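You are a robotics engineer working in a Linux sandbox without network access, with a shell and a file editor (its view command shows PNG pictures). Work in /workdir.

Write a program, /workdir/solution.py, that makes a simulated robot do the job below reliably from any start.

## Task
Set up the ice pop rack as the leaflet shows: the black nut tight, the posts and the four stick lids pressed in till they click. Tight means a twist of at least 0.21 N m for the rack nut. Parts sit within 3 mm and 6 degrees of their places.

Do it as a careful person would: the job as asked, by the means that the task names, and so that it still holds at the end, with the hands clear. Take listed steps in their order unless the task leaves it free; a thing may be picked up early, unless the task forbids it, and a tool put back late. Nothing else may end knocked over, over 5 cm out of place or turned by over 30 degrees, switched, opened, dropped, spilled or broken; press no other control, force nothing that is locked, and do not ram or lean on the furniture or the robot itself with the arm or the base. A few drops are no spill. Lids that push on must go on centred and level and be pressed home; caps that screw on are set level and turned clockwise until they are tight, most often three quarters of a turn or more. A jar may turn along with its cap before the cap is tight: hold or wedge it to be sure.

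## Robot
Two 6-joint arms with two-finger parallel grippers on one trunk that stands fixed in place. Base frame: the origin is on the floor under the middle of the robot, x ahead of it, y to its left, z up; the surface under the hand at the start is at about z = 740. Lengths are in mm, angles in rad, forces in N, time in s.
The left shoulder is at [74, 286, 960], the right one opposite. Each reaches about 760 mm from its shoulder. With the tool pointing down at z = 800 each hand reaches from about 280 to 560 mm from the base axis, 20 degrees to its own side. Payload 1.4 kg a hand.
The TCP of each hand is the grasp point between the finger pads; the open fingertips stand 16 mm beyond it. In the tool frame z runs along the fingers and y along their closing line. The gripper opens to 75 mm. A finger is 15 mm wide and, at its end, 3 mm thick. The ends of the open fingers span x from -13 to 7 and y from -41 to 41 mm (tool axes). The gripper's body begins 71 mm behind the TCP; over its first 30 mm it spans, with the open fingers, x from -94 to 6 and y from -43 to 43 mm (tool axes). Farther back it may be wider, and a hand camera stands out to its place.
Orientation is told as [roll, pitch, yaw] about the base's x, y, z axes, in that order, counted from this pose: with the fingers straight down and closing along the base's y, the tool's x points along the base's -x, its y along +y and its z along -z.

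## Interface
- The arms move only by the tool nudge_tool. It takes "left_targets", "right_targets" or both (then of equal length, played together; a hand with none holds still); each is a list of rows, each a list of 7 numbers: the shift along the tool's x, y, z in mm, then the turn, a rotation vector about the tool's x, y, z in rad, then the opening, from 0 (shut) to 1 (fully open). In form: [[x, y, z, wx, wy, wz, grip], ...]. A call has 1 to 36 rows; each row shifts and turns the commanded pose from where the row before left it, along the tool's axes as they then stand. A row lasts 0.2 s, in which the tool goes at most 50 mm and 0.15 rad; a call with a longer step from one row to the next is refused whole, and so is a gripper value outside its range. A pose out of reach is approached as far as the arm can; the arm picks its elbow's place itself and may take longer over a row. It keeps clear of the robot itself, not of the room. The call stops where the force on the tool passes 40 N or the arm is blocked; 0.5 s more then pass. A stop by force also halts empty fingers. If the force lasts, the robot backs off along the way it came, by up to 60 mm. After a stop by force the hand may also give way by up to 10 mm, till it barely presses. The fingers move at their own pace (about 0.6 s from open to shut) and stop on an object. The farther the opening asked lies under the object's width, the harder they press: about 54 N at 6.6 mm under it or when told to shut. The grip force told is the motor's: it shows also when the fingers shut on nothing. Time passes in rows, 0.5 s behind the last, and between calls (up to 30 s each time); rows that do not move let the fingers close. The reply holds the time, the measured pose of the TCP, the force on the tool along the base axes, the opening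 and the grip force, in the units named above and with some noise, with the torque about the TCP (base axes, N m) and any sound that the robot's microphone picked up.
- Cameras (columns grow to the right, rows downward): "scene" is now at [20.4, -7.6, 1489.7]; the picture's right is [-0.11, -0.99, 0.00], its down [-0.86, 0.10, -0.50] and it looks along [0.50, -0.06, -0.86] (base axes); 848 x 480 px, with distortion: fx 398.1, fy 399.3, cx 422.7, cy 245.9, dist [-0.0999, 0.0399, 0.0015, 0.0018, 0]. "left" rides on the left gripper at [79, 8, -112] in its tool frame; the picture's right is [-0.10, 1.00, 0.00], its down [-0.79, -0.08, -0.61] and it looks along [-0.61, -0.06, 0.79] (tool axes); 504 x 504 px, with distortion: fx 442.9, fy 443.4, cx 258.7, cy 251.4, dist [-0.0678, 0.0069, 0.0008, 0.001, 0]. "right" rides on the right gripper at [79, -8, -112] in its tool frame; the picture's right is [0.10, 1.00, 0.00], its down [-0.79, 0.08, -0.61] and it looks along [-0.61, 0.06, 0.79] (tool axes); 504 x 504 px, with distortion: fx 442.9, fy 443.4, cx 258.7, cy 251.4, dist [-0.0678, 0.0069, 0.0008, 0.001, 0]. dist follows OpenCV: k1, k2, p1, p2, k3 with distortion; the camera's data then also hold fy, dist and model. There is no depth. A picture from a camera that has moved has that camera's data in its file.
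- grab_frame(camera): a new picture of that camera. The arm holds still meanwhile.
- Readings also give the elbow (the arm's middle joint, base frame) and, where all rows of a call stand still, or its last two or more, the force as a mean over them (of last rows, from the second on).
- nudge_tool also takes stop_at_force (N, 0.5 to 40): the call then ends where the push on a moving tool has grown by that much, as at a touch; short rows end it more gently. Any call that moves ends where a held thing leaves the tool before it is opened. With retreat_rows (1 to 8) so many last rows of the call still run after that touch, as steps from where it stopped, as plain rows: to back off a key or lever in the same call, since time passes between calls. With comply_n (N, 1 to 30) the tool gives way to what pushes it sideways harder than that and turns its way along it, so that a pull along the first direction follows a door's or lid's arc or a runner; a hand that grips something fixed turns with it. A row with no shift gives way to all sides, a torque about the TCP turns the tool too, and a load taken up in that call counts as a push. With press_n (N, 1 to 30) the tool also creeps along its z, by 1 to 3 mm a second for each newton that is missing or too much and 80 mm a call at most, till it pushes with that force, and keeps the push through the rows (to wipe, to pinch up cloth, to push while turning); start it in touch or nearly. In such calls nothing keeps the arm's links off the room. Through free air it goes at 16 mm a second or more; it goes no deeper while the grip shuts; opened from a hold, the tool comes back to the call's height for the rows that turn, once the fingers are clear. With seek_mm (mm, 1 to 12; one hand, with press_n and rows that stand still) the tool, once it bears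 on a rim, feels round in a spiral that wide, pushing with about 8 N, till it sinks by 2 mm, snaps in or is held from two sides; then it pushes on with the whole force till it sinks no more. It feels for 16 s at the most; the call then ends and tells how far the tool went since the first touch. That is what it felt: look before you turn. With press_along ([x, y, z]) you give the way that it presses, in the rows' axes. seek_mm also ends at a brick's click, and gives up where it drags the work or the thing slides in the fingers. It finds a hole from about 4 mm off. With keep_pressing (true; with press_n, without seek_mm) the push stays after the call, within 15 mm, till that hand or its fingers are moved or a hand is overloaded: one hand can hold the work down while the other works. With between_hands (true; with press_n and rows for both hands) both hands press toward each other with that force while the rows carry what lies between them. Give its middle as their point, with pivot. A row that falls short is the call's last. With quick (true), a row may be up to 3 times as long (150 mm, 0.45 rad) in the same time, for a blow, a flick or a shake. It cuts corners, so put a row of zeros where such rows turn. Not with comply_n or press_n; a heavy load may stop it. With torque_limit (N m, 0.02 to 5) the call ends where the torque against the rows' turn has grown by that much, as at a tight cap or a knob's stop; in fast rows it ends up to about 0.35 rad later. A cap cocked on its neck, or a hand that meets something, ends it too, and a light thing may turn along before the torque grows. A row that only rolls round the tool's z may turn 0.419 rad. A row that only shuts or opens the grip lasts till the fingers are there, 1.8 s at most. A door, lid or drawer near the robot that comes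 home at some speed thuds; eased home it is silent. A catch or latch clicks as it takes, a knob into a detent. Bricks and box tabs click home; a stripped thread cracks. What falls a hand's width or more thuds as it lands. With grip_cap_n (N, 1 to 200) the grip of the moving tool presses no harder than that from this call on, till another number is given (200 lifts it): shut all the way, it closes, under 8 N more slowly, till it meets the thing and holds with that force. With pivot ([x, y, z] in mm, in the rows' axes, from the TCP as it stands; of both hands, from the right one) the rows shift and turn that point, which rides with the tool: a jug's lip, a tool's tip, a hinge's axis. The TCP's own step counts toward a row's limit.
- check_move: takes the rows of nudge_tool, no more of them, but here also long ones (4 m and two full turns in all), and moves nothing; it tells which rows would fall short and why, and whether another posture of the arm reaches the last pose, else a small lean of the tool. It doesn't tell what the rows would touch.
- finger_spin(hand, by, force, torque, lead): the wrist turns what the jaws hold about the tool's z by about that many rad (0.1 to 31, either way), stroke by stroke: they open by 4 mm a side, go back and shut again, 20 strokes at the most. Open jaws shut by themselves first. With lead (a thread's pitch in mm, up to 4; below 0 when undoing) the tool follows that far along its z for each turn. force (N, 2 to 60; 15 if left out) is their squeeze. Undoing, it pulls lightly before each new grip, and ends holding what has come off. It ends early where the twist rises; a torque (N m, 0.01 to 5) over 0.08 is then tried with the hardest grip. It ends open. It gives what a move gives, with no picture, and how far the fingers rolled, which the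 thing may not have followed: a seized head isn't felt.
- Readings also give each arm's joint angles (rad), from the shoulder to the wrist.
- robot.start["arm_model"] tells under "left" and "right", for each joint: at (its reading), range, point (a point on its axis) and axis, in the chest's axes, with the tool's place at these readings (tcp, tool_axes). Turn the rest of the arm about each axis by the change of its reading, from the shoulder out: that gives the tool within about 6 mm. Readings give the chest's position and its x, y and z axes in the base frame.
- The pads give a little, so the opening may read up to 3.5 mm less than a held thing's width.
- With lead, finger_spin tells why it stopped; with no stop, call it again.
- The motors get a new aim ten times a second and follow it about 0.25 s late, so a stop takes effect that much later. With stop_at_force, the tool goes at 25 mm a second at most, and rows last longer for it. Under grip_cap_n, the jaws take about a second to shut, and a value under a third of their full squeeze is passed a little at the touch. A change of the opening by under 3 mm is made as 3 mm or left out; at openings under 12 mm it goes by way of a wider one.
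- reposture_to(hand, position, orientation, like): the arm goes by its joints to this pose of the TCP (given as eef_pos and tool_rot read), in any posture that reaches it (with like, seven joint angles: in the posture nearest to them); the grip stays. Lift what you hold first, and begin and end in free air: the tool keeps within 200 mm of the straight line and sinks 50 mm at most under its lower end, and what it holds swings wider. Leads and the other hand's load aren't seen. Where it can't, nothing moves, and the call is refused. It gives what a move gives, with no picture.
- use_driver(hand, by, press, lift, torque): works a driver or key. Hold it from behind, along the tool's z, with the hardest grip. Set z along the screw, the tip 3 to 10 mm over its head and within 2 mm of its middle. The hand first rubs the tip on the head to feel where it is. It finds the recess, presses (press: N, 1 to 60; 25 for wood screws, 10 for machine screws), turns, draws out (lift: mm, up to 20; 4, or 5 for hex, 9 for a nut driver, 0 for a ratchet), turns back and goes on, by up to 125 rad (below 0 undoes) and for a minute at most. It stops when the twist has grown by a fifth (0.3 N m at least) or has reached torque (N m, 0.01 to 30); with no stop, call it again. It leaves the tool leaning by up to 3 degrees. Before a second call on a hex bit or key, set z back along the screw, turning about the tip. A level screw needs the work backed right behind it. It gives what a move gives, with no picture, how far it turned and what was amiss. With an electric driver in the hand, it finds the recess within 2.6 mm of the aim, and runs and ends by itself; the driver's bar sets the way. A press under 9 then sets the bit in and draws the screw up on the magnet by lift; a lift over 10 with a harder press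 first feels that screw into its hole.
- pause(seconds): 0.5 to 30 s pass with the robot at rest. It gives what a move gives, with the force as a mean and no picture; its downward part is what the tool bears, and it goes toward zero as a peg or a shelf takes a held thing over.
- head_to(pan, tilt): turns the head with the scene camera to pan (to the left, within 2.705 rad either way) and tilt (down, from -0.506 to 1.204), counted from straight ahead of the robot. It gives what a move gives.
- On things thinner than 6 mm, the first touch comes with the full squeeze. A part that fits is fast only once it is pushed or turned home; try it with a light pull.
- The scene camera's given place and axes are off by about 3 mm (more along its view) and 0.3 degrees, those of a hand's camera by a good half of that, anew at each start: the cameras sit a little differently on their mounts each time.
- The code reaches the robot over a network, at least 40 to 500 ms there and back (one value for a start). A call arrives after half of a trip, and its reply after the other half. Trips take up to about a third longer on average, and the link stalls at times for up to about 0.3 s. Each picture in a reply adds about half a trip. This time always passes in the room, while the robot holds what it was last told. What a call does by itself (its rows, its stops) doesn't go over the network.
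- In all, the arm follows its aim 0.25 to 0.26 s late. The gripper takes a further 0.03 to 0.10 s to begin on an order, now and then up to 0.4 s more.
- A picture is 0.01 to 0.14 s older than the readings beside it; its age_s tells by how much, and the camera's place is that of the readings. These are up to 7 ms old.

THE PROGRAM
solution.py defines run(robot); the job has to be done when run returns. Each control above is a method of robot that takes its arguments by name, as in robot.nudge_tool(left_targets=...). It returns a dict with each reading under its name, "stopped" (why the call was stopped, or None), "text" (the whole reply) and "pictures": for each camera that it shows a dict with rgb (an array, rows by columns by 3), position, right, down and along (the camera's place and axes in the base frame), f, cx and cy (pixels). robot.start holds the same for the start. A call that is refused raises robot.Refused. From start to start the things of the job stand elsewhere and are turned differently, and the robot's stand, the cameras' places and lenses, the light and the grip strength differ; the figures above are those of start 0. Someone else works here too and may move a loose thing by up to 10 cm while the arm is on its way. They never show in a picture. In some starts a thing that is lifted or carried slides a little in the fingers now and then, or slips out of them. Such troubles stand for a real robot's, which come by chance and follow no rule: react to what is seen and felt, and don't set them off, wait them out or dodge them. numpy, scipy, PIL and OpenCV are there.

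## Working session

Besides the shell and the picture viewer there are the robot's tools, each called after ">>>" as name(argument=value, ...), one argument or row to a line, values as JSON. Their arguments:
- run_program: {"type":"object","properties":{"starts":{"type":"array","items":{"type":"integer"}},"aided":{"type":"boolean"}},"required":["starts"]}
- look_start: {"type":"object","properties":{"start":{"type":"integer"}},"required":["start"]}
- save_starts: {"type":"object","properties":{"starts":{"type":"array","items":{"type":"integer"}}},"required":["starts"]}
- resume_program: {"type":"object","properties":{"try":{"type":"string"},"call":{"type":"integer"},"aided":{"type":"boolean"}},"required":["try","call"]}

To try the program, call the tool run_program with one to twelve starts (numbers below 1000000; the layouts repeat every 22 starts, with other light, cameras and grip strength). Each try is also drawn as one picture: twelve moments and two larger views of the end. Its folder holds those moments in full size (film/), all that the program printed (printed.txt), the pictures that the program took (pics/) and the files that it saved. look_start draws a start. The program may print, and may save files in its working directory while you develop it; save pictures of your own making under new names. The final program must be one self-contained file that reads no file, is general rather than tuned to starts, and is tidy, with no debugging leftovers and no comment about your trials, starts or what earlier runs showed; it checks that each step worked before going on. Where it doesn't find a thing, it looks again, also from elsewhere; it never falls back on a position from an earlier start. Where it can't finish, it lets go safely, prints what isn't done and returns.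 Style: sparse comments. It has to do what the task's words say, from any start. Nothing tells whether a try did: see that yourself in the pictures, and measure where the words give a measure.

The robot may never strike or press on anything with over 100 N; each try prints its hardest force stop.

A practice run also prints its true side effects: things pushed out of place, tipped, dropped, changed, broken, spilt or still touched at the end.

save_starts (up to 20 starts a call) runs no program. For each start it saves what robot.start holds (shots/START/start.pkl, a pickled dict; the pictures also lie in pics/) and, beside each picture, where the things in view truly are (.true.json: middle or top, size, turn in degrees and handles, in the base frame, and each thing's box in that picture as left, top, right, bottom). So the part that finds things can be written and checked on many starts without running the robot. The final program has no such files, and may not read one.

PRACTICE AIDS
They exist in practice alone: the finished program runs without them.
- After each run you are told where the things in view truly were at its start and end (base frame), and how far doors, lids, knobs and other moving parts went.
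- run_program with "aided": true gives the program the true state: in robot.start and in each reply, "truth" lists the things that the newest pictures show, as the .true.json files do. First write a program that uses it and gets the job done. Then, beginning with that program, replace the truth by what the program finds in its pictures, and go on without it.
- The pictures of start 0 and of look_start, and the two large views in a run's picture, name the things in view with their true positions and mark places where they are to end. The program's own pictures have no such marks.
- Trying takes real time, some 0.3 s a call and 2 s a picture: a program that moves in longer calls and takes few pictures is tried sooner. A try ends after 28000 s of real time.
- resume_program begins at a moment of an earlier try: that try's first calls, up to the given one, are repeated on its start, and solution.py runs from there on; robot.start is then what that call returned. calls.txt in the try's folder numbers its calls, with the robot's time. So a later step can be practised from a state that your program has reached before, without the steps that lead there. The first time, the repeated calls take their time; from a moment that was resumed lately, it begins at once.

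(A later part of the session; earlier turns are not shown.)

```bash
cd /workdir; cat src/f_world*.py
```

```text
# ---------------------------------------------------------------- the world

FIT_FLOOR = np.r_[0.3, 0.3, 0.3, rad([0.25, 0.25, 0.15])]
ON_TABLE = np.r_[60, 60, 0.3, rad([0.1, 0.1, 15])]
STANDING = np.r_[12, 12, 4, rad([0.3, 0.3, 15])]
LYING = np.r_[12, 12, 4, rad([7, 7, 12])]
ROUGHLY = np.r_[4, 4, 3, rad([2, 2, 2])]
SHIFTED = np.r_[1, 1, 1, rad([1.2, 1.2, 1.2])]
GRIPPED = np.r_[2, 1, 2, rad([2, 3, 2])]
SLID = np.r_[4, 1.5, 4, rad([2.5, 3.5, 2.5])]
CREPT = np.r_[0.8, 0.4, 0.8, rad([0.6, 1.2, 0.6])]
BUMPED = np.r_[0.7, 0.7, 0, rad([0, 0, 0.3])]
SLIPPED = np.r_[6, 6, 6, rad([7, 7, 7])]
FALLEN = np.r_[5, 5, 9, rad([7, 7, 2])]
SHOVED = np.r_[45, 45, 0.3, rad([0.1, 0.1, 10])]
GOOD, FAIR, FAINT = 0.62, 0.5, 0.35
FAR_BACK = 330


class Thing:
    """A thing with its pose: in the base frame, or in the tool's frame while an arm holds it."""

    def __init__(self, kind, pose, slot):
        self.kind, self.shape, self.tint = kind, SHAPES[kind], TINTS.get(kind, "solid")
        self.pose, self.slot, self.holder, self.floor = pose, slot, None, TABLE

    def place(self):
        return self.holder.tool() @ self.pose if self.holder else self.pose

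    def middle(self):
        return apply(self.place(), self.shape.middle)

    def scatter(self, spread):
        """The covariance of a nudge with this spread; a held thing turns about the pads."""
        lever = np.eye(6)
        if self.holder:
            lever[:3, 3:] = np.cross(np.eye(3), apply(self.pose, self.shape.middle) - PAD).T
        return (lever * np.square(spread)) @ lever.T

    def grounded(self):
        """The pose, raised if it would sink into what it lies on."""
        return shift(z=max(self.floor - apply(self.pose, self.shape.corners)[:, Z].min(), 0)) @ self.pose


class World:
    """The arms' errors and the things' poses, estimated together by one Kalman filter."""

    def __init__(self, robot):
        self.robot, self.rng = robot, np.random.default_rng(0)
        self.arms = [Arm(robot, name) for name in ("left", "right")]
        self.covariance = np.diag(np.tile(ERROR_SPREAD, 2) ** 2)
        self.things, self.seated, self.lost = [], [], {}
        self.scenery, self.bare = blind_heights(), 0.0

    def all(self, kind):
        return [thing for thing in self.things if thing.kind == kind]

    @property
    def rack(self):
        return self.all("base")[0]

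    def seat(self, kind, x):
        return self.rack.pose @ shift(x, 0, SEATS[kind].z)

    def open_seats(self, kind):
        return [x for x in SEATS[kind].xs if (kind, x) not in self.seated]

    def short_of(self, kind):
        return len(self.all(kind)) < (len(self.open_seats(kind)) if kind in SEATS else 1)

    def holders(self, kind):
        """Where a part can stand off the rack: the host, the pose on it, and how deep it sits."""
        if kind == "plate":
            return [(rest, shift(z=REST), 5) for rest in self.all("plate rest")]
        if kind == "post":
            return [(board, shift(*at, 9.4), 10) for board in self.all("mold board") for at in HOLDERS]
        return [(board, shift(*at, 64.8) @ spin(Z, turn), 48) for board in self.all("lid board")
                for at in TUBES for turn in headings(kind, np.eye(4), 12) if "lid" in kind]

    def standing(self, kind):
        """The hosts and poses of a part that stands in a holder or, when its turn has come, loose in a seat."""
        places = [(host, host.pose @ local) for host, local, _ in self.holders(kind)]
        if kind == next(filter(self.open_seats, SEATS)):
            places += [(self.rack, self.seat(kind, x) @ shift(z=SEATS[kind].drop / 2)) for x in self.open_seats(kind)]
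        return places

    def sits(self, thing, x):
        miss = offset(thing.shape, self.seat(thing.kind, x), thing.pose)
        return norm(miss[:3]) < 3 and lean(thing.pose) < rad(5)

    def join(self, thing, x):
        """Makes a seated part a piece of the rack."""
        self.seated.append((thing.kind, x))
        self.forget(thing)
        self.rack.shape = rack_shape(self.seated)

    def add(self, kind, pose, spread, parent=None):
        taken = {thing.slot[0] for thing in self.things}
        first = min(set(range(2 * len(ERROR_MEAN), len(self.covariance) + 1, 6)) - taken)
        thing = Thing(kind, pose, first + np.arange(6))
        self.covariance = np.pad(self.covariance, (0, max(first + 6 - len(self.covariance), 0)))
        self.things.append(thing)
        self.reset(thing, pose, spread, parent)
        return thing

    def forget(self, thing):
        self.things.remove(thing)
        if thing.holder:
            thing.holder.held = None

    def lose(self, thing):
        self.lost[thing.kind] = thing.middle()
        self.forget(thing)

    def attach(self, arm, thing, grasp):
        """Puts a part into the hand; the jaws have centred it and turned it into line."""
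        thing.holder, arm.held, arm.grasp, arm.held_width = arm, thing, grasp, arm.width
        arm.taken = arm.squared(inv(arm.tool()) @ thing.grounded())
        self.reset(thing, arm.taken, GRIPPED)

    def detach(self, arm, pose, host):
        thing = arm.held
        thing.holder, arm.held, thing.shape, thing.floor = None, None, SHAPES[thing.kind], TABLE
        self.reset(thing, pose, ROUGHLY if host is self.rack else SLIPPED * 0.7, host)

    def reset(self, thing, pose, spread, parent=None):
        """Starts the estimate of a thing afresh, tied to a parent if it has one."""
        thing.pose = pose
        link = np.eye(len(self.covariance))
        link[thing.slot] = 0
        if parent:
            link[thing.slot, parent.slot] = 1
            link[np.ix_(thing.slot[:3], parent.slot[3:])] = np.cross(np.eye(3), thing.middle() - parent.middle()).T
        self.covariance = link @ self.covariance @ link.T
        self.loosen(thing, spread)

    def loosen(self, thing, spread):
        self.covariance[np.ix_(thing.slot, thing.slot)] += thing.scatter(spread)

    def attend(self, view):
        """Moves the local part of the arm's error to the posture of a view."""
        arm = view.arm
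        kept, slot = arm.nearness(view.q), arm.slot[LOCAL]
        arm.error[LOCAL] *= kept
        arm.anchor = view.q
        self.covariance[slot] *= kept
        self.covariance[:, slot] *= kept
        self.covariance[slot, slot] += (1 - kept**2) * ERROR_SPREAD[LOCAL] ** 2
        view.refresh()

    def link(self, view, thing):
        """How the filter's state nudges a thing against the camera."""
        rows, arm = np.zeros((6, len(self.covariance))), view.arm
        camera = arm.sensitivity(view.q, thing.middle())
        if thing.holder:
            rows[:, arm.slot[LENS]] = -camera[:, LENS]
            rows[:, thing.slot] = np.kron(np.eye(2), arm.tool()[:3, :3])
        else:
            rows[:, arm.slot], rows[:, thing.slot] = -camera, np.eye(6)
        return rows

    def in_front(self, view, shape, pose, but=None):
        """The things that may hide some of a shape from the camera."""
        sight = apply(pose, shape.middle) - view.eye
        near = []
        for other in self.things:
            to_other = other.middle() - view.eye
            apart_by = np.arccos(np.clip(unit(sight) @ unit(to_other), -1, 1))
            if other is not but and apart_by < 1.1 * (shape.radius / norm(sight) + other.shape.radius / norm(to_other)):
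                near.append((other.shape, other.place()))
        return near

    def fit(self, view, thing, spread=0.0, pose=None):
        """Fits a thing near its pose, or near another, within the filter's doubt and a further spread."""
        pose, rows = thing.place() if pose is None else pose, self.link(view, thing)
        own = rows[:, thing.slot]
        doubt = rows @ self.covariance @ rows.T + own @ thing.scatter(spread) @ own.T + np.diag(FIT_FLOOR**2)
        others = self.in_front(view, thing.shape, pose, thing)
        return view.locate(thing.shape, thing.tint, pose, doubt, others, self.rng)

    def update(self, view, thing, fit):
        """Takes a fit into the filter; False if it is too far from what was expected."""
        seen = view.into @ fit.pose
        information = np.linalg.solve(np.eye(6) + fit.information * FIT_FLOOR**2, fit.information)
        total = np.zeros(len(self.covariance))
        for attempt in range(4):
            rows, miss = self.link(view, thing), offset(thing.shape, thing.place(), view.camera @ seen)
            weight = np.linalg.solve(np.eye(6) + information @ rows @ self.covariance @ rows.T, information)
            if attempt == 0 and miss @ weight @ miss > 40:
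                return False
            gain = self.covariance @ rows.T @ weight
            step = gain @ (miss + rows @ total) - total
            total += step
            for arm in self.arms:
                arm.error += step[arm.slot]
            for other in self.things:
                other.pose = nudged(other.shape, other.pose, step[other.slot])
            view.refresh()
            if norm((rows @ step) / FIT_FLOOR) < 8:
                break
        self.covariance -= gain @ rows @ self.covariance
        self.covariance = (self.covariance + self.covariance.T) / 2
        view.used[thing] = fit.score
        return True

    def digest(self, views, things):
        """Uses every clear sighting of the things in the views."""
        for view in views:
            self.attend(view)
            for thing in things:
                if thing not in view.used:
                    fit = self.fit(view, thing)
                    if fit.score > FAIR and fit.share > 0.3:
                        self.update(view, thing, fit)

    def find_flat(self, kind, views):
        """Finds the base, the plate or a board by its footprint."""
        maps = []
        for view in views:
            self.attend(view)
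            maps.append(view.ground())
        if kind == "base":
            leads = [(*lead, view) for view, ground in zip(views, maps) for lead in footprints(kind, ground)]
        else:
            known = relief([thing for thing in self.things if thing.tint == "solid"])[::2, ::2] > TABLE
            ground = np.sum(maps, 0) / (np.abs(maps).sum(0) + np.float32(0.1)) * ~known
            leads = [(match, pose, view) for match, pose in footprints(kind, ground)
                     for view in self.facing(views, kind, pose)]
        best, least = (0.0,), GOOD if kind == "base" else FAIR
        for _, pose, view in sorted(leads, key=lambda lead: -lead[0])[:5]:
            for turn in (0, np.pi)[:1 + (kind == "mold board")]:
                thing = self.add(kind, pose @ spin(Z, turn), ON_TABLE * [0.15, 0.15, 1, 1, 1, 0.2])
                self.attend(view)
                fit = self.fit(view, thing)
                self.forget(thing)
                if fit.score > least and fit.share > 0.45 and fit.score + 0.3 * fit.share > best[0]:
                    best = (fit.score + 0.3 * fit.share, thing.pose, view, view.into @ fit.pose, fit)
        if not best[0]:
            return None
        _, pose, view, seen, fit = best
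        thing = self.add(kind, pose, ON_TABLE)
        self.attend(view)
        self.update(view, thing, fit._replace(pose=view.camera @ seen))
        self.digest(views, [thing])
        return thing

    def facing(self, views, kind, pose, count=2):
        shares = [view.outline(SHAPES[kind], pose, [], 80)[1] for view in views]
        return [views[k] for k in np.argsort(shares)[::-1][:count]]

    def covered(self, view, kind):
        """Where known things show in the colour of a kind."""
        mask = np.zeros_like(view.clear)
        for thing in self.things:
            if thing.kind == kind:
                mask |= view.silhouette(thing.shape, thing.place())
        for x in set(SEATS[kind].xs) - set(self.open_seats(kind)):
            mask |= view.silhouette(SHAPES[kind], self.seat(kind, x))
        return grow(mask, 3)

    def outlines(self, view):
        """Where the edges of the known things show."""
        mask = np.zeros_like(view.clear)
        for thing in self.things:
            outline = view.outline(thing.shape, thing.place(), [], 2000)[0]
            u, v = np.int32(view.pixels(apply(thing.place(), outline.points))).T
            mask[v, u] = True
        return grow(mask, 4)

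    def find_parts(self, kind, views, tumbled, floor):
        """Finds parts of a kind as patches of their colour that nothing known accounts for."""
        tint, tried = TINTS[kind], set()
        while True:
            blobs, known = [], {}
            for view in views:
                self.attend(view)
                known[view] = self.covered(view, kind)
                blobs += [blob for blob in view.blobs(kind, view.tints[tint] & ~known[view])
                          if self.on_table(blob.point, blob.free) and (view, *blob.centre) not in tried]
            for view, centre, *_ in sorted(blobs, key=lambda blob: -blob.merit):
                tried.add((view, *centre))
                self.attend(view)
                guesses = view.guesses(kind, centre, view.tints[tint], view.clear & ~known[view], tumbled, floor)
                guesses += [pose for _, pose in self.standing(kind)
                            if lookup(view.silhouette(SHAPES[kind], pose), centre)]
                if self.identify(kind, view, guesses, views):
                    break
            else:
                return

    def identify(self, kind, view, guesses, views, least=GOOD):
        """Adds a part by the guess that fits the view well and the other views best; False if there is none."""
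        def refined(view, pose, spread):
            others = self.in_front(view, shape, pose)
            return view.refine(shape, TINTS.get(kind, "solid"), pose, pose, np.diag(spread**2), others, 7)

        shape, space, best = SHAPES[kind], Space(relief(self.things)), (0.0, None)
        for guess in guesses:
            fit = refined(view, guess, settled(kind, guess)[1])
            new = all(norm(offset(shape, thing.pose, fit.pose)[:3]) > 10 for thing in self.all(kind))
            if new and fit.score > FAIR and fit.share > 0.42 and self.framed(view, kind, fit.pose):
                rest = self.facing([other for other in views if other is not view], kind, fit.pose)
                fits = [fit] + [refined(other, fit.pose, ROUGHLY) for other in rest]
                score, rank = np.average([(f.score, f.rank) for f in fits], 0, [f.share**2 for f in fits])
                balls = carry(fit.pose, shape.balls)
                sunk = 2.5 * np.maximum(space.floor(balls) - balls[:, Z], 0).mean()
                unsupported = max(space.gap(balls, 2) - 2, TABLE - 2 - balls[:, Z].min(), sunk)
                bonus = 0.03 * (guess[Z, Z] > 0.9) - 0.012 * unsupported
                if score + bonus > least and rank + bonus > best[0]:
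                    best = (rank + bonus, fit.pose)
        if best[0]:
            thing = self.add(kind, *settled(kind, best[1]))
            self.digest([view, *views], [thing])
            thing.floor = space.floor(apply(thing.pose, shape.corners)).min()
        return best[0] > 0

    def framed(self, view, kind, pose):
        """Whether a part is on the table; a colourless one also has to show against the table or known things."""
        own = view.silhouette(SHAPES[kind], pose)
        if not self.on_table(apply(pose, SHAPES[kind].middle), view.lies_free(own)):
            return False
        around, known = view.around(own), ~view.tints["grey"]
        for thing in self.things:
            known |= view.silhouette(thing.shape, thing.place())
        return (around & ~grow(known, 2)).sum() <= {"post": 0.2, "nut": 0.5}.get(kind, 1) * around.sum()

    def look(self, arm):
        """Takes a picture and brings everything in it up to date."""
        view = View(arm, arm.picture())
        self.attend(view)
        doubtful = []
        for thing in sorted(self.things, key=lambda thing: -thing.shape.radius):
            if thing.holder is arm:
                self.track(view, thing)
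            elif thing.kind != "plate rest" and not thing.holder:
                fit = self.fit(view, thing)
                if fit.share > 0.15 and not (fit.score > FAIR and self.update(view, thing, fit)):
                    doubtful.append((thing, fit))
        for thing, fit in doubtful:
            if fit.share > 0.3 and not self.regain(view, thing, fit) and self.missing(view, thing, fit):
                self.lose(thing)
        return view

    def track(self, view, thing):
        """Follows a held part, which may have slid or turned in the jaws."""
        def merit(other):
            shown = min(other.share / max(fit.share, 0.25) + 0.2, 1)
            return other.rank * shown * min(other.area / max(fit.area, taken.area, 1) + 0.25, 1)

        arm = thing.holder
        thing.shape = held_shape(thing.kind, round(arm.width * 5) / 5)
        self.loosen(thing, CREPT)
        fit, taken = self.fit(view, thing), self.fit(view, thing, GRIPPED, arm.tool() @ arm.taken)
        starts = arm.tool() @ about(PAD, spin(Y, np.linspace(-0.4, 0.4, 5))) @ arm.squared(thing.pose)
        wide = max((self.fit(view, thing, SLID, pose) for pose in starts), key=merit)
        wide = max(wide, self.fit(view, thing, GRIPPED, wide.pose), key=merit)
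        margins = (taken, 0.015), (wide, 0.06 + max(fit.score - 0.8, 0))
        other, margin = max(margins, key=lambda item: merit(item[0]) - item[1])
        if merit(other) - margin > merit(fit) and other.score > FAIR and other.share > 0.25:
            self.reset(thing, inv(arm.tool()) @ other.pose, GRIPPED)
            fit = other
        if fit.share > 0.15 and fit.score > FAIR:
            self.update(view, thing, fit)
        elif fit.share > 0.3 and self.missing(view, thing, fit):
            raise Setback(f"the {thing.kind} has turned in the hand")

    def confirm(self, view, thing):
        """Finds a part afresh if a close view does not bear it out; it stays if nothing fits better."""
        kind, known = thing.kind, thing in self.things
        if known and kind == "post" and lean(thing.pose) < 0.5:
            return
        if known and kind in ("post", "nut"):
            self.turn_round(view, thing)
        if kind in TINTS and view.used.get(thing, 0) < GOOD:
            likely = known and self.fit(view, thing).score > (FAIR if kind == "post" else FAINT)
            if known:
                self.lose(thing)
            count = len(self.things)
            self.find(kind, [view])
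            if len(self.things) == count and likely:
                self.things.append(thing)
                self.reset(thing, thing.pose, ROUGHLY)

    def turn_round(self, view, thing):
        """Turns a post or the nut end for end if it fits better so; a hub that shows is easily overlooked."""
        reverse = thing.pose @ about(thing.shape.middle, spin(X, np.pi))
        spread, margin = SHIFTED, 0.03
        if thing.kind == "nut":
            spread, margin = ROUGHLY, 0.16 * unit(thing.middle() - view.eye) @ thing.pose[:3, Z]
        old, new = (self.fit(view, thing, spread, pose) for pose in (thing.pose, reverse))
        if new.score > FAINT and new.rank > old.rank + margin:
            self.reset(thing, reverse, ROUGHLY)
            self.update(view, thing, new)

    def regain(self, view, thing, old):
        """Looks for a thing somewhat away from where it was."""
        for spread in (SLIPPED,) if thing.kind in TINTS else (SLIPPED, SHOVED):
            if lean(thing.pose) < 0.02:
                spread = np.minimum(spread, ON_TABLE)
            fit = self.fit(view, thing, spread)
            if fit.score > max(GOOD, old.score - 0.03) and fit.share > 0.3:
                self.loosen(thing, spread)
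                return self.update(view, thing, fit)
        return False

    def missing(self, view, thing, fit):
        """Whether the picture shows that a thing is not where it was."""
        if thing.kind in ("post", "mold board", "lid board") and fit.share > 0.6 and fit.score < 0.2:
            return True
        if thing.kind not in SEATS:
            return False
        pose = thing.place()
        points = apply(pose, thing.shape.balls[:, :3])
        for other, at in self.in_front(view, thing.shape, pose, thing):
            points = points[~other.hides(apply(inv(at), points), apply(inv(at), view.eye))]
        uv = view.pixels(points)
        uv = uv[lookup(grow(view.silhouette(thing.shape, pose), -2) & view.clear, uv)]
        return len(uv) > 8 and lookup(view.tints[thing.tint], uv).mean() < 0.45

    def find_standing_posts(self, views):
        """Finds the posts that stand in holders or sockets; from straight above they look like the rims."""
        for host, pose in self.standing("post"):
            if self.short_of("post") and all(apart(pose, post.pose)[0] > 20 for post in self.all("post")):
                post, scores, lengths = self.add("post", pose, SHIFTED * 0.6, host), [0.0], [15.0]
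                for view in self.facing(views, "post", pose, 4):
                    self.attend(view)
                    fit = self.fit(view, post)
                    scores.append(fit.score)
                    axis = view.pixels(apply(pose, post.shape.middles))
                    lengths.append(norm(np.ptp(axis, axis=0)) * (fit.share > 0.5))
                if np.average(scores, weights=np.square(lengths)) < FAINT:
                    self.forget(post)

    def find_loose_posts(self, views):
        """Finds lying posts by the streaks of light along them, and upright ones by their round shoulders."""
        body = np.transpose(lattice(np.arange(-32, 33), np.arange(-9, 10), [0]))
        circle, space = np.c_[ring(8.8), np.zeros(RING)], Space(relief(self.things))
        for guesses, height, points, tangents, count, least in (
                (View.lying, TABLE + 13, body, np.tile([1, 0, 0], (len(body), 1)), 45, 0.48),
                (View.on_end, TABLE + 82, circle, np.cross(circle, [0, 0, 1]), 1, 0.4)):
            leads = []
            for view in views if self.short_of("post") else []:
                self.attend(view)
                grain = view.grain_map(grow(view.tints["grey"], 2) & ~self.outlines(view), height)[0]
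                found = traces(grain, points, tangents, 1, count)
                leads += [(match, shift(z=height) @ pose, view) for match, pose in found
                          if match > least and self.on_table(pose[:3, 3])]
            for _, pose, view in sorted(leads, key=lambda lead: -lead[0])[:6]:
                self.attend(view)
                if self.short_of("post") and not lookup(self.covered(view, "post"), view.pixels(pose[:3, 3])):
                    floor = space.floor(pose[:3, 3])
                    self.identify("post", view, guesses(view, pose, floor), views, FAIR if floor > TABLE else GOOD)

    def find_fallen_plate(self, views):
        """Finds the plate by its edges, at whatever height it has come to rest."""
        shape, leads = SHAPES["plate"], []
        edges = shape.outline(np.array([0, 0, 1e4]), 2e-4)
        for height in TABLE + np.array([7, 19, 40, 65, 95]):
            maps = []
            for view in views:
                self.attend(view)
                maps.append(view.grain_map(view.clear, height))
            grain, seen = (np.sum(a, 0) for a in zip(*maps))
            found = traces(grain / (seen[..., None] + 0.3), edges.points, edges.tangents, 2)[:3]
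            leads += [(match, shift(z=height - 5) @ pose) for match, pose in found if self.on_table(pose[:3, 3])]
        for _, pose in sorted(leads, key=lambda lead: -lead[0])[:6]:
            view = self.facing(views, "plate", pose)[0]
            self.attend(view)
            others = self.in_front(view, shape, pose)
            guesses = [view.locate(shape, "solid", pose, np.diag(FALLEN**2), others, self.rng).pose for _ in range(4)]
            if self.identify("plate", view, guesses, views):
                return

    def find(self, kind, views):
        if kind == "post":
            self.find_standing_posts(views)
            self.find_loose_posts(views)
        elif kind in TINTS:
            for tumbled, floor in ((False, 3), (True, 5), (True, 95)):
                if self.short_of(kind):
                    self.find_parts(kind, views, tumbled, TABLE + floor)
        elif self.short_of(kind) and kind == "plate" and self.all("plate rest"):
            self.find_fallen_plate(views)
        elif self.short_of(kind):
            thing = self.find_flat(kind, views)
            if thing and kind == "plate":
                self.add("plate rest", thing.pose @ shift(z=-REST), np.zeros(6), thing)

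    def map_scenery(self, views):
        """Takes what stands behind the rack, and was not seen as bare table, as a steep wall.

        Far back, where the wall mirrors the table's colour, a cell has to be bare in most of the views.
        """
        behind = CELLS[::2, ::2, X] - self.rack.middle()[X]
        self.bare += grow(relief(self.things)[::2, ::2] > TABLE, 3)
        for view in views:
            self.attend(view)
            self.bare -= np.minimum(view.ground(), behind > FAR_BACK)
        unknown = np.any([grow(grow(self.bare <= 0, -speck), speck) & (behind > beyond)
                          for speck, beyond in ((6, 120), (2, FAR_BACK))], 0)
        rows = np.arange(len(unknown))[:, None]
        behind_foot = (rows - np.maximum.accumulate(rows * ~unknown)) * 2 * CELL
        heights = np.minimum(TABLE + 30 * unknown + 4 * behind_foot, 1020)
        self.scenery = np.maximum(robot_heights(), np.float32(np.kron(heights, np.ones((2, 2)))))

    def space(self, without=(), rack=None, least=0.0):
        """The obstacles, if need be with another shape for the rack or a least height all over the table."""
        heights = np.maximum(self.scenery.clip(least), relief([thing for thing in self.things if thing not in without]))
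        return Space(stamp(heights, rack, self.rack.pose) if rack else heights)

    def in_the_way(self, shape, pose, but, margin=4.0):
        """The loose parts that touch a shape, or lie over it."""
        raised = inv(shift(z=np.arange(0.0, 90, 6)) @ pose)
        return [thing for thing in self.things if thing.kind in SEATS and thing is not but and not thing.holder
                and norm(thing.middle() - apply(pose, shape.middle)) < shape.radius + thing.shape.radius + 90
                and shape.clearance(carry(raised @ thing.pose, thing.shape.balls)).min() < margin]

    def neighbours(self, thing):
        """The loose parts near a part, nearest first."""
        distances = {other: norm(other.middle() - thing.middle()) for other in self.things if other.kind in TINTS}
        return [other for other in sorted(distances, key=distances.get) if 0 < distances[other] < 130]

    def brink(self, points):
        """The cost of being so near the table's edge that a falling part might tumble over it."""
        away = points - self.rack.middle()
        return np.maximum(np.maximum(-away[..., X] - 40, np.abs(away[..., Y]) - 520), 0) / 60

    def on_table(self, point, free=False):
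        """Whether a point is on the table; as far back as the leaflet, only what lies free counts."""
        rack = self.rack.middle()
        return -215 < point[X] - rack[X] < FAR_BACK + 150 * free and abs(point[Y] - rack[Y]) < 700


def relief(things):
    """The height map of the table with those of the things that no hand holds."""
    heights = np.full(GRID, TABLE, np.float32)
    for thing in things:
        if not thing.holder:
            heights = stamp(heights, thing.shape, thing.pose)
    return heights


def settled(kind, pose):
    """A pose and its spread; what nearly stands on end does so exactly."""
    if kind == "plate":
        return pose, SLIPPED / 2
    if abs(pose[Z, Z]) < np.cos(rad(14)):
        return pose, LYING
    upright = align(pose[:3, Z], [0, 0, np.sign(pose[Z, Z])])
    return about(apply(pose, SHAPES[kind].middle), upright) @ pose, STANDING
```

```bash
cd /workdir; cat src/h_job*.py
```

```text
# ---------------------------------------------------------------- the job

BOARDS = ("base", "mold board", "lid board", "plate")
WHOLE_TABLE = np.transpose(lattice(np.arange(200.0, 760, 40), np.arange(-660.0, 640, 40), [TABLE + 10]))
TOUCH, HARDEST = 10, 35
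NUT_LEAD, NUT_TWIST, NUT_STEP = 1.25, 0.42, 0.035


def vantages(arm, space, rng):
    """Random free postures in which the camera looks down, and the camera's poses."""
    q = rng.uniform([-0.9, -0.5, 0.6, -0.6, 0.5, -1.9], [1.1, 1.1, 2.5, 1.45, 2.64, 1.9], (5000, 6))
    eyes = arm.frames(q)[:, 6] @ arm.eye()
    keep = (eyes[:, Z, :3] @ [0, -0.15, 1] < -0.65) & (eyes[:, Z, 3] > 900)
    keep[keep] = space.gap(arm.balls(q[keep], hand_balls(OPEN)), 25) > 25
    return q[keep], eyes[keep]


def sight(arm, eyes, points, space):
    """How well each camera pose shows each point, from 0 to 1."""
    local = apply(inv(eyes), points)
    seen = lookup(clear_pixels(arm, OPEN, 22), project(arm.lens, local))
    e, p = np.nonzero(seen)
    seen[e, p] = space.in_sight(points[p], eyes[e, :3, 3])
    distance = norm(local, axis=-1)
    steepness = (eyes[:, None, Z, 3] - points[:, Z]) / distance
    return seen * np.minimum(330 / distance, 1) * np.clip(2.5 * steepness - 1, 0, 1)


def pecks(kind):
    """Small offsets at which a part feels for an opening."""
    k = np.arange(10)
    radius, turn = 1.2 * np.sqrt(k), rad(0.45 if kind == "plate" else 1.5) * ((k + 1) // 2) * (-1) ** k
    return shift(radius * np.cos(2.4 * k), radius * np.sin(2.4 * k)) @ spin(Z, turn * (not is_round(kind)))


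class Job:
    def __init__(self, robot):
        self.world = World(robot)
        self.taboo, self.searches, self.suspect = [], {}, None

    # ------------------------------------------------------------ moving

    def drive(self, arm, q):
        if not arm.held:
            arm.opening = OPEN
        space, rng = self.world.space(), self.world.rng
        route = arm.held and space.route(arm, q, arm.hand(0.13), rng) or space.route(arm, q, arm.hand(), rng)
        if route is None:
            raise Setback(f"the {arm.name} arm finds no free way")
        arm.travel(route)

    def park(self, but=None):
        for arm in self.world.arms:
            if arm is not but and norm(arm.q - PARKED) > 0.3:
                self.drive(arm, PARKED)

    def go(self, arm, q):
        self.park(arm)
        self.drive(arm, q)

    def withdraw(self, arm):
        """Backs the hand out along its fingers, lifts what it holds, or takes it off the robot's own body."""
        tool = arm.tool()
        if arm.cornered:
            arm.slide(shift(x=15) @ tool, 5, stop_at_force=TOUCH)
            return
        goals = (shift(z=np.arange(90.0, 0, -10)) @ tool if arm.held else tool @ shift(z=np.arange(-APPROACH, 0, 10)))
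        for goal in goals[slack(arm.rough_joints(goals)) > 0.04][:1]:
            arm.slide(goal, 15)

    # ------------------------------------------------------------ finding

    def scan(self, points, count):
        """Takes the pictures that show the points best."""
        world = self.world
        points = points[np.hypot(points[:, X] - 60, np.abs(points[:, Y]) - 300) < 690]
        free = world.space(least=TABLE + 115)
        scene = world.space() if world.things else Space(robot_heights())
        pools = [vantages(arm, free, world.rng) for arm in world.arms]
        shown = [sight(arm, eyes, points, scene) for arm, (_, eyes) in zip(world.arms, pools)]
        middle = (np.abs(points[:, X] - 440) < 130) & (np.abs(points[:, Y] + 50) < 230)
        need, chosen, views = np.ones(len(points)), ([], []), []
        for k in range(count):
            gains = [s @ need for s in shown]
            if k < 2 and not world.things:
                gains = [s @ (need * middle) * (k == a) for a, s in enumerate(shown)]
            a = np.argmax([gain.max() for gain in gains])
            chosen[a].append(pools[a][0][gains[a].argmax()])
            need *= 1 - np.minimum(1.2 * shown[a][gains[a].argmax()], 0.85)
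        for arm, postures in zip(world.arms, chosen):
            while postures:
                self.go(arm, postures.pop(0))
                views.append(world.look(arm))
                postures.sort(key=lambda q: norm(q - arm.q))
        return views

    def look_at(self, thing):
        self.scan(apply(thing.pose, thing.shape.balls[:, :3]), 2)

    def review(self):
        """Looks again at the board or the rack that a part did not go into, as it may have shifted."""
        host, self.suspect = self.suspect, None
        if host in self.world.things:
            self.world.loosen(host, 4 * BUMPED)
            self.look_at(host)

    def survey(self):
        """Looks all over the table and finds the loose parts afresh."""
        world, views = self.world, []
        for count in (12, 8, 8):
            views += self.scan(WHOLE_TABLE, count)
            world.find("base", views)
            if world.things:
                break
        else:
            raise Setback("the base was not found")
        for kind in BOARDS[1:]:
            world.find(kind, views)
        world.digest(views, [thing for thing in world.things if thing.kind in BOARDS])
        world.things = [thing for thing in world.things if thing.kind not in TINTS]
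        for kind in TINTS:
            world.find(kind, views)
        world.map_scenery(views)

    def search(self, kind, rounds):
        """Looks for missing things of a kind, first near where one was lost and then all over the table."""
        world = self.world
        while world.short_of(kind) and self.searches.get(kind, 0) < rounds:
            done = self.searches[kind] = self.searches.get(kind, 0) + 1
            points, count = WHOLE_TABLE, 10
            if kind in world.lost and done < 3:
                points, count = points[norm((points - world.lost[kind])[:, :2], axis=1) < 140 * done], 2 * done
            views = self.scan(points, count)
            world.find(kind, views)
            world.map_scenery(views)
        if not world.short_of(kind):
            self.searches[kind] = 0

    # ------------------------------------------------------------ handling

    def inspect(self, arm):
        """Looks at the part in the hand and at what lies around."""
        if not arm.holding():
            raise Setback(f"the {arm.held.kind} has slipped")
        self.world.look(arm)

    def pick(self, plan):
        world, arm, thing, planned = self.world, plan.arm, plan.thing, plan.tool()
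        self.taboo.append((arm, planned))
        self.go(arm, arm.joints(planned @ shift(z=-APPROACH)))
        world.confirm(world.look(arm), thing)
        distance, angle = apart(planned, plan.tool())
        if thing not in world.things:
            raise Setback(f"the {thing.kind} is not where it was")
        if distance > 8 or angle > rad(10):
            self.taboo.pop()
            raise Setback(f"the {thing.kind} lies otherwise than expected")
        tool, space, width = plan.tool(), world.space([thing]), plan.width + 12 * (plan.skew > 0)
        gaps = [space.gap(arm.balls(arm.rough_joints(tool), hand_balls(width + play)), 0) for play in (7, 18)]
        if gaps[0] < -2:
            raise Setback(f"something stands too close to the {thing.kind}")
        opening = max(width + (14 if gaps[1] > min(gaps[0] - 1, 2) else 7), 12)
        arm.grip(opening)
        arm.reach(tool @ shift(z=-APPROACH), 10, 3.5)
        arm.reach(tool @ shift(z=-20), 10, 1.8)
        if arm.slide(tool, 5, stop_at_force=TOUCH) and apart(arm.tool(), tool)[0] > 3:
            arm.settle()
            arm.slide(tool, 2, stop_at_force=TOUCH)
        if apart(arm.tool(), tool)[0] > 4:
            raise Setback(f"the fingers do not get round the {thing.kind}")
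        arm.grip(0)
        if arm.shut() or not -5 < arm.width - plan.width < 3:
            arm.grip(opening)
            world.lose(thing)
            raise Setback(f"the fingers missed the {thing.kind}")
        self.taboo.pop()
        lift = HOVER if plan.berths[0].holds(thing) else plan.lift()
        world.attach(arm, thing, plan.grasp)
        arm.slide(shift(z=lift) @ arm.tool(), 12)
        self.inspect(arm)

    def put(self, plan, berth, final):
        """Takes the held part to a berth; True if that has seated it."""
        arm, thing = plan.arm, plan.thing
        self.taboo.append((arm, berth.pose @ inv(thing.pose)))
        if not berth.holds(thing):
            if plan.berths[0].holds(thing):
                self.withdraw(arm)
            heights = berth.hover + np.arange(40.0 * (thing.kind == "plate"), -1, -10)
            goals = shift(z=heights) @ berth.pose @ inv(thing.pose)
            self.go(arm, arm.joints(goals[np.argmax(np.minimum(slack(arm.rough_joints(goals)), 0.08))]))
        arm.heard = ""
        self.lower(arm, berth)
        if final and thing.kind in CLICKING:
            self.press(arm)
        self.taboo.pop()
        arm.relax()
        arm.grip(max(plan.width + 8, 12))
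        sunk = SEATS[thing.kind].drop * (berth.host is self.world.rack) * (thing.kind != "nut")
        self.world.detach(arm, shift(z=-sunk) @ berth.pose, berth.host)
        self.withdraw(arm)
        return final or berth.host is self.world.rack and arm.clicked()

    def lower(self, arm, berth):
        """Feeds the held part into a berth, opening by opening."""
        thing = arm.held
        on_stud = thing.kind == "nut" and berth.host is not None

        def over(height):
            return shift(z=height) @ berth.pose @ peck @ inv(thing.pose)

        def height():
            return thing.middle()[Z] - apply(berth.pose, thing.shape.middle)[Z]

        for gate in berth.gates:
            peck, last = np.eye(4), gate == berth.gates[-1]
            if height() > gate + HOVER + 15:
                arm.slide(over(gate + HOVER), 5, stop_at_force=TOUCH)
            for _ in range(3 * (height() > gate + 5)):
                self.inspect(arm)
                hover = over(max(height(), gate + HOVER))
                distance, angle = apart(arm.tool(), hover)
                if distance < 6 and angle < rad(3):
                    break
                if angle > rad(12):
                    raise Setback(f"the {thing.kind} has turned in the hand")
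                arm.reach(hover, 12, 2)
            level = gate + 3
            for k, peck in enumerate(pecks(thing.kind)[:None if berth.host else 1]):
                if k in (1, 5):
                    self.inspect(arm)
                if not arm.reaches(over(level)):
                    continue
                arm.near(over(level), 8, 1.2)
                arm.slide(over(max(gate - 7, -2)), 4, stop_at_force=TOUCH)
                if last and gate > 5 and 1 < height() < gate - 2.5:
                    arm.slide(over(-1), 5, stop_at_force=TOUCH)
                if not arm.holding():
                    raise Setback(f"the {thing.kind} has slipped")
                through, level = height() < (berth.stall if last else gate - 2.5), max(gate, height()) + 3
                if arm.clicked() or through and not on_stud:
                    break
                arm.relax()
                if through and max(height(), 0) / 2 + arm.wiggle() < 8:
                    break
            else:
                raise Setback(f"the {thing.kind} does not go in")
            if berth.host:
                self.world.loosen(berth.host, BUMPED)

    def press(self, arm):
        """Pushes straight down, harder and harder, until it clicks."""
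        start = arm.tool()
        for _ in range(12):
            if arm.clicked() or arm.force[Z] > HARDEST - 3 or apart(start, arm.tool())[0] > 14:
                break
            more = np.r_[0.5 * arm.force[:2], -min(7, HARDEST - arm.force[Z])]
            aim = solve(arm.side, arm.command) + arm.yielding(arm.q, more)
            if not arm.play(paced(straight(arm.command, chain(arm.side, aim)[6]), 6)):
                break
        arm.relax()
        if not arm.clicked():
            raise Setback(f"the {arm.held.kind} does not click")

    def set_down(self, arm):
        """Lays whatever the hand holds on a free place of the table, and the plate on its rest if it can."""
        thing, space = arm.held, self.world.space()
        turns, pitches = lattice(np.arange(12) * np.pi / 6, rad(np.arange(-80, 41, 10)))
        tools = spin(Z, turns) @ spin(Y, pitches) @ DOWN
        middles, balls = apply(tools @ thing.pose, thing.shape.middle), carry(tools, arm.hand())
        rises = 2 - (balls[..., Z] - balls[..., 3]).min(-1)
        tools = shift(-middles[:, X], -middles[:, Y], rises) @ tools
        spots = free_spots(self.world, space, min(thing.shape.radius + 10, 65))
        spots = spots[np.argsort(norm(spots - thing.middle(), axis=1) + 150 * self.world.brink(spots))[:40]]
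        tools = (shift(*spots.T)[:, None] @ tools).reshape(-1, 4, 4)
        tools = tools[space.gap(carry(tools @ thing.pose, thing.shape.balls), 12) > 0]
        if thing.kind == "plate":
            rest = self.world.all("plate rest")[0]
            tools = np.r_[rest.pose @ shift(z=REST + 1) @ symmetries("plate") @ inv(thing.pose), tools]
        middles = apply(tools @ thing.pose, thing.shape.middle)
        costs = rate(arm, space, tools, arm.width, 40, reserve=0) + middles[:, Z] / 5 + self.world.brink(middles)
        costs[:2] -= 10 * (thing.kind == "plate")
        if np.isfinite(costs.min(initial=np.inf)):
            self.go(arm, arm.joints(shift(z=40) @ tools[costs.argmin()]))
        way_down = np.clip(space.gap(arm.balls(arm.q, arm.hand()), 0), 0, 200)
        arm.slide(shift(z=-way_down) @ arm.tool(), 5, stop_at_force=TOUCH)
        self.let_go(arm)

    def let_go(self, arm):
        self.world.lose(arm.held)
        arm.grip(arm.width + 14)

    def recover(self):
        """Brings the hands back into free air, empty."""
        for arm in self.world.arms:
            if arm.held and arm.shut():
                self.let_go(arm)
            if arm.held:
                self.withdraw(arm)
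                self.set_down(arm)
            if arm.cornered or self.world.space().gap(arm.balls(arm.q, hand_balls(OPEN)), 3) < 25:
                self.withdraw(arm)

    def hop(self, plan):
        """Moves a part to its next berth; True if that has seated it."""
        self.pick(plan)
        for last in (False, False, True):
            berth, final = plan.berth_for()
            try:
                return self.put(plan, berth, final)
            except Setback:
                if plan.arm.holding():
                    self.suspect = berth.host
                if last or not plan.arm.holding():
                    raise
                self.withdraw(plan.arm)
                self.inspect(plan.arm)

    # ------------------------------------------------------------ the nut

    def longest_stroke(self, nut):
        """The arm that can turn the nut farthest in one go, and its tool's poses over the nut."""
        space, turns, strokes = self.world.space([nut]), -np.arange(0, 4 * np.pi, NUT_STEP), []
        for arm in self.world.arms:
            for pitch in rad([0, -15, -25, -35, -45, -55]):
                poses = pinch(turns, 15, pitch, 7)
                free = rate(arm, space, self.world.rack.pose @ shift(z=96) @ poses, 29, 0, 17) < 0.9
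                spans = np.flatnonzero(np.diff(np.r_[0, free, 0])).reshape(-1, 2)
                strokes += [(min(NUT_STEP * (b - a), 3) + 1.5 * pitch, arm, poses[a:b]) for a, b in spans]
        if not strokes:
            raise Setback("the nut is out of reach")
        return max(strokes, key=lambda stroke: stroke[0])[1:]

    def screw(self, nut):
        """Turns the nut down the stud stroke by stroke in a light grip, and makes it tight."""
        world, (arm, poses), seat = self.world, self.longest_stroke(nut), SEATS["nut"].z

        def tools(lower=0.0):
            return world.rack.pose @ shift(z=height - lower) @ poses

        def go_back():
            """Lets go and returns to the start of the stroke; tells how far it had come."""
            k = apart(arm.tool(), tools())[1].argmin()
            arm.grip(46)
            arm.follow(tools()[max(k - 2, 0)::-4])
            arm.reach(tools()[0], 12, 2)
            return k * NUT_STEP

        height, tight = nut.pose[Z, 3] - world.rack.pose[Z, 3], False
        self.go(arm, arm.joints(tools()[0] @ shift(z=-APPROACH)))
        world.confirm(world.look(arm), nut)
        if nut not in world.things or not seat_berth(world.rack, "nut", 0).holds(nut):
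            raise Setback("the nut is not on the stud")
        arm.grip(46)
        arm.reach(tools()[0], 12, 2)
        for _ in range(int(60 / (NUT_STEP * len(poses))) + 6):
            arm.grip(0, 8)
            if not 24 < arm.width < 33:
                arm.grip(46)
                raise Setback("the fingers missed the nut")
            free = arm.follow(tools(1.5)[3::4], torque_limit=0.15)
            height = max(height - NUT_LEAD * go_back() / (2 * np.pi), seat)
            if height == seat or not free:
                tight = self.tighten(arm, tools(1.5))
                if tight:
                    break
                go_back()
        arm.grip(46)
        self.withdraw(arm)
        world.reset(nut, world.rack.pose @ shift(z=height), ROUGHLY, world.rack)
        if not tight:
            raise Setback("the nut does not get tight")
        return arm

    def tighten(self, arm, tools):
        """Turns the nut in short steps in a firm grip, and reads the twist after each; True once it is tight."""
        arm.grip(0)
        twists = [0.0]
        for k in range(3, len(tools), 3):
            if not arm.follow(tools[[k - 1, k]]):
                break
            twists.append(arm.torque[Z])
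            if min(twists[-2:]) > NUT_TWIST or len(twists) > 6 and np.mean(twists[-4:]) < 0.09:
                break
        return min(twists[-2:]) > NUT_TWIST

    # ------------------------------------------------------------ the leaflet's steps

    def plan(self, thing, x, aside=False):
        rack, kind = self.world.rack, thing.kind
        seats = self.world.open_seats(kind) if kind in CLICKING else []
        spare = [seat_berth(rack, kind, at, 2 if at == x else 3) for at in seats]
        spare = [berth for berth in spare if not self.world.in_the_way(thing.shape, berth.pose, thing)]
        return Plan(self.world, thing, self.taboo).solve(seat_berth(rack, kind, x), spare, aside)

    def put_aside(self, things):
        """Moves the first of the parts that can be moved to a free place; True if there was one."""
        for thing in things:
            plan = self.plan(thing, SEATS[thing.kind].xs[0], True)
            if np.isfinite(plan.cost):
                self.hop(plan)
                return True
        return False

    def cramped(self):
        """The parts that can be fetched well now, but not once the rack is full."""
        near = [thing for thing in self.world.things if thing.kind in TINTS and thing.kind != "post"
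                and norm(thing.middle() - self.world.rack.middle()) < 330]
        return [thing for thing in near if Plan(self.world, thing, [], True).picks.min()
                > max(6, Plan(self.world, thing, []).picks.min() + 3)]

    def make_room(self):
        world = self.world
        for _ in range(6):
            if not self.put_aside(world.in_the_way(SHAPES["base"], world.rack.pose, None) or self.cramped()):
                break

    def choose(self, kind):
        """The next part and seat: a part that is in a seat already, else the best part for the worst seat."""
        things, seats = self.world.all(kind), self.world.open_seats(kind)
        for x in seats:
            for thing in things:
                if seat_berth(self.world.rack, kind, x).holds(thing):
                    return thing, x
        if len(things) == len(seats) == 1:
            return things[0], seats[0]
        best = {x: min((self.plan(thing, x).cost, k) for k, thing in enumerate(things)) for x in seats}
        x = max(seats, key=best.get)
        return things[best[x][1]], x

    def fetch(self, thing, x):
        """Takes a part to its seat, by as many hops as it needs."""
        world, goal = self.world, seat_berth(self.world.rack, thing.kind, x)
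        for _ in range(8):
            self.review()
            if thing not in world.things:
                break
            blockers = world.in_the_way(thing.shape, goal.pose, thing)
            if thing.kind == "plate":
                blockers += world.in_the_way(thing.shape, thing.pose, thing)
            if self.put_aside(blockers):
                continue
            plan = self.plan(thing, x)
            if np.isfinite(plan.cost):
                if self.hop(plan):
                    return plan.arm
            elif not self.put_aside(world.neighbours(thing)):
                break
        raise Setback(f"the {thing.kind} cannot be brought to its place")

    def install(self, kind):
        world = self.world
        for other in (*BOARDS[1:], *TINTS):
            self.search(other, 5 if other == kind else 2)
        if not world.all(kind):
            raise Setback(f"a {kind} was not found")
        thing, x = self.choose(kind)
        if kind in CLICKING:
            self.fetch(thing, x)
            x = min(world.open_seats(kind), key=lambda at: apart(world.seat(kind, at), thing.pose)[0])
        elif kind == "nut":
            if not seat_berth(world.rack, kind, x).holds(thing):
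                self.fetch(thing, x)
            self.check(self.screw(thing), thing, x)
        elif not world.sits(thing, x):
            self.check(self.fetch(thing, x), thing, x)
        world.join(thing, x)

    def check(self, arm, thing, x):
        """Makes sure by sight that a part sits in its seat."""
        world = self.world
        if not (thing in world.look(arm).used and world.sits(thing, x)) and thing in world.things:
            self.look_at(thing)
        if thing not in world.things or not world.sits(thing, x):
            raise Setback(f"the {thing.kind} does not sit right")

    def persist(self, step, *args):
        """Tries a step again after each setback or degenerate fit, and now and then looks at everything afresh."""
        for attempt in range(1, 13):
            try:
                self.recover()
                if attempt % 4 == 0 and step == self.install:
                    self.survey()
                return step(*args)
            except (Setback, ValueError) as setback:
                reason = setback
        raise Setback(reason)

    def work(self):
        self.persist(self.survey)
        self.persist(self.make_room)
        for kind, seat in SEATS.items():
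            for _ in seat.xs:
                self.persist(self.install, kind)


def run(robot):
    job = Job(robot)
    try:
        job.work()
    except Setback as reason:
        undone = [kind for kind in SEATS for _ in job.world.open_seats(kind)]
        print(f"Not done: {', '.join(undone)} ({reason}).")
    try:
        job.persist(job.park)
    except Setback as reason:
        print(f"The arms are not parked ({reason}).")
```

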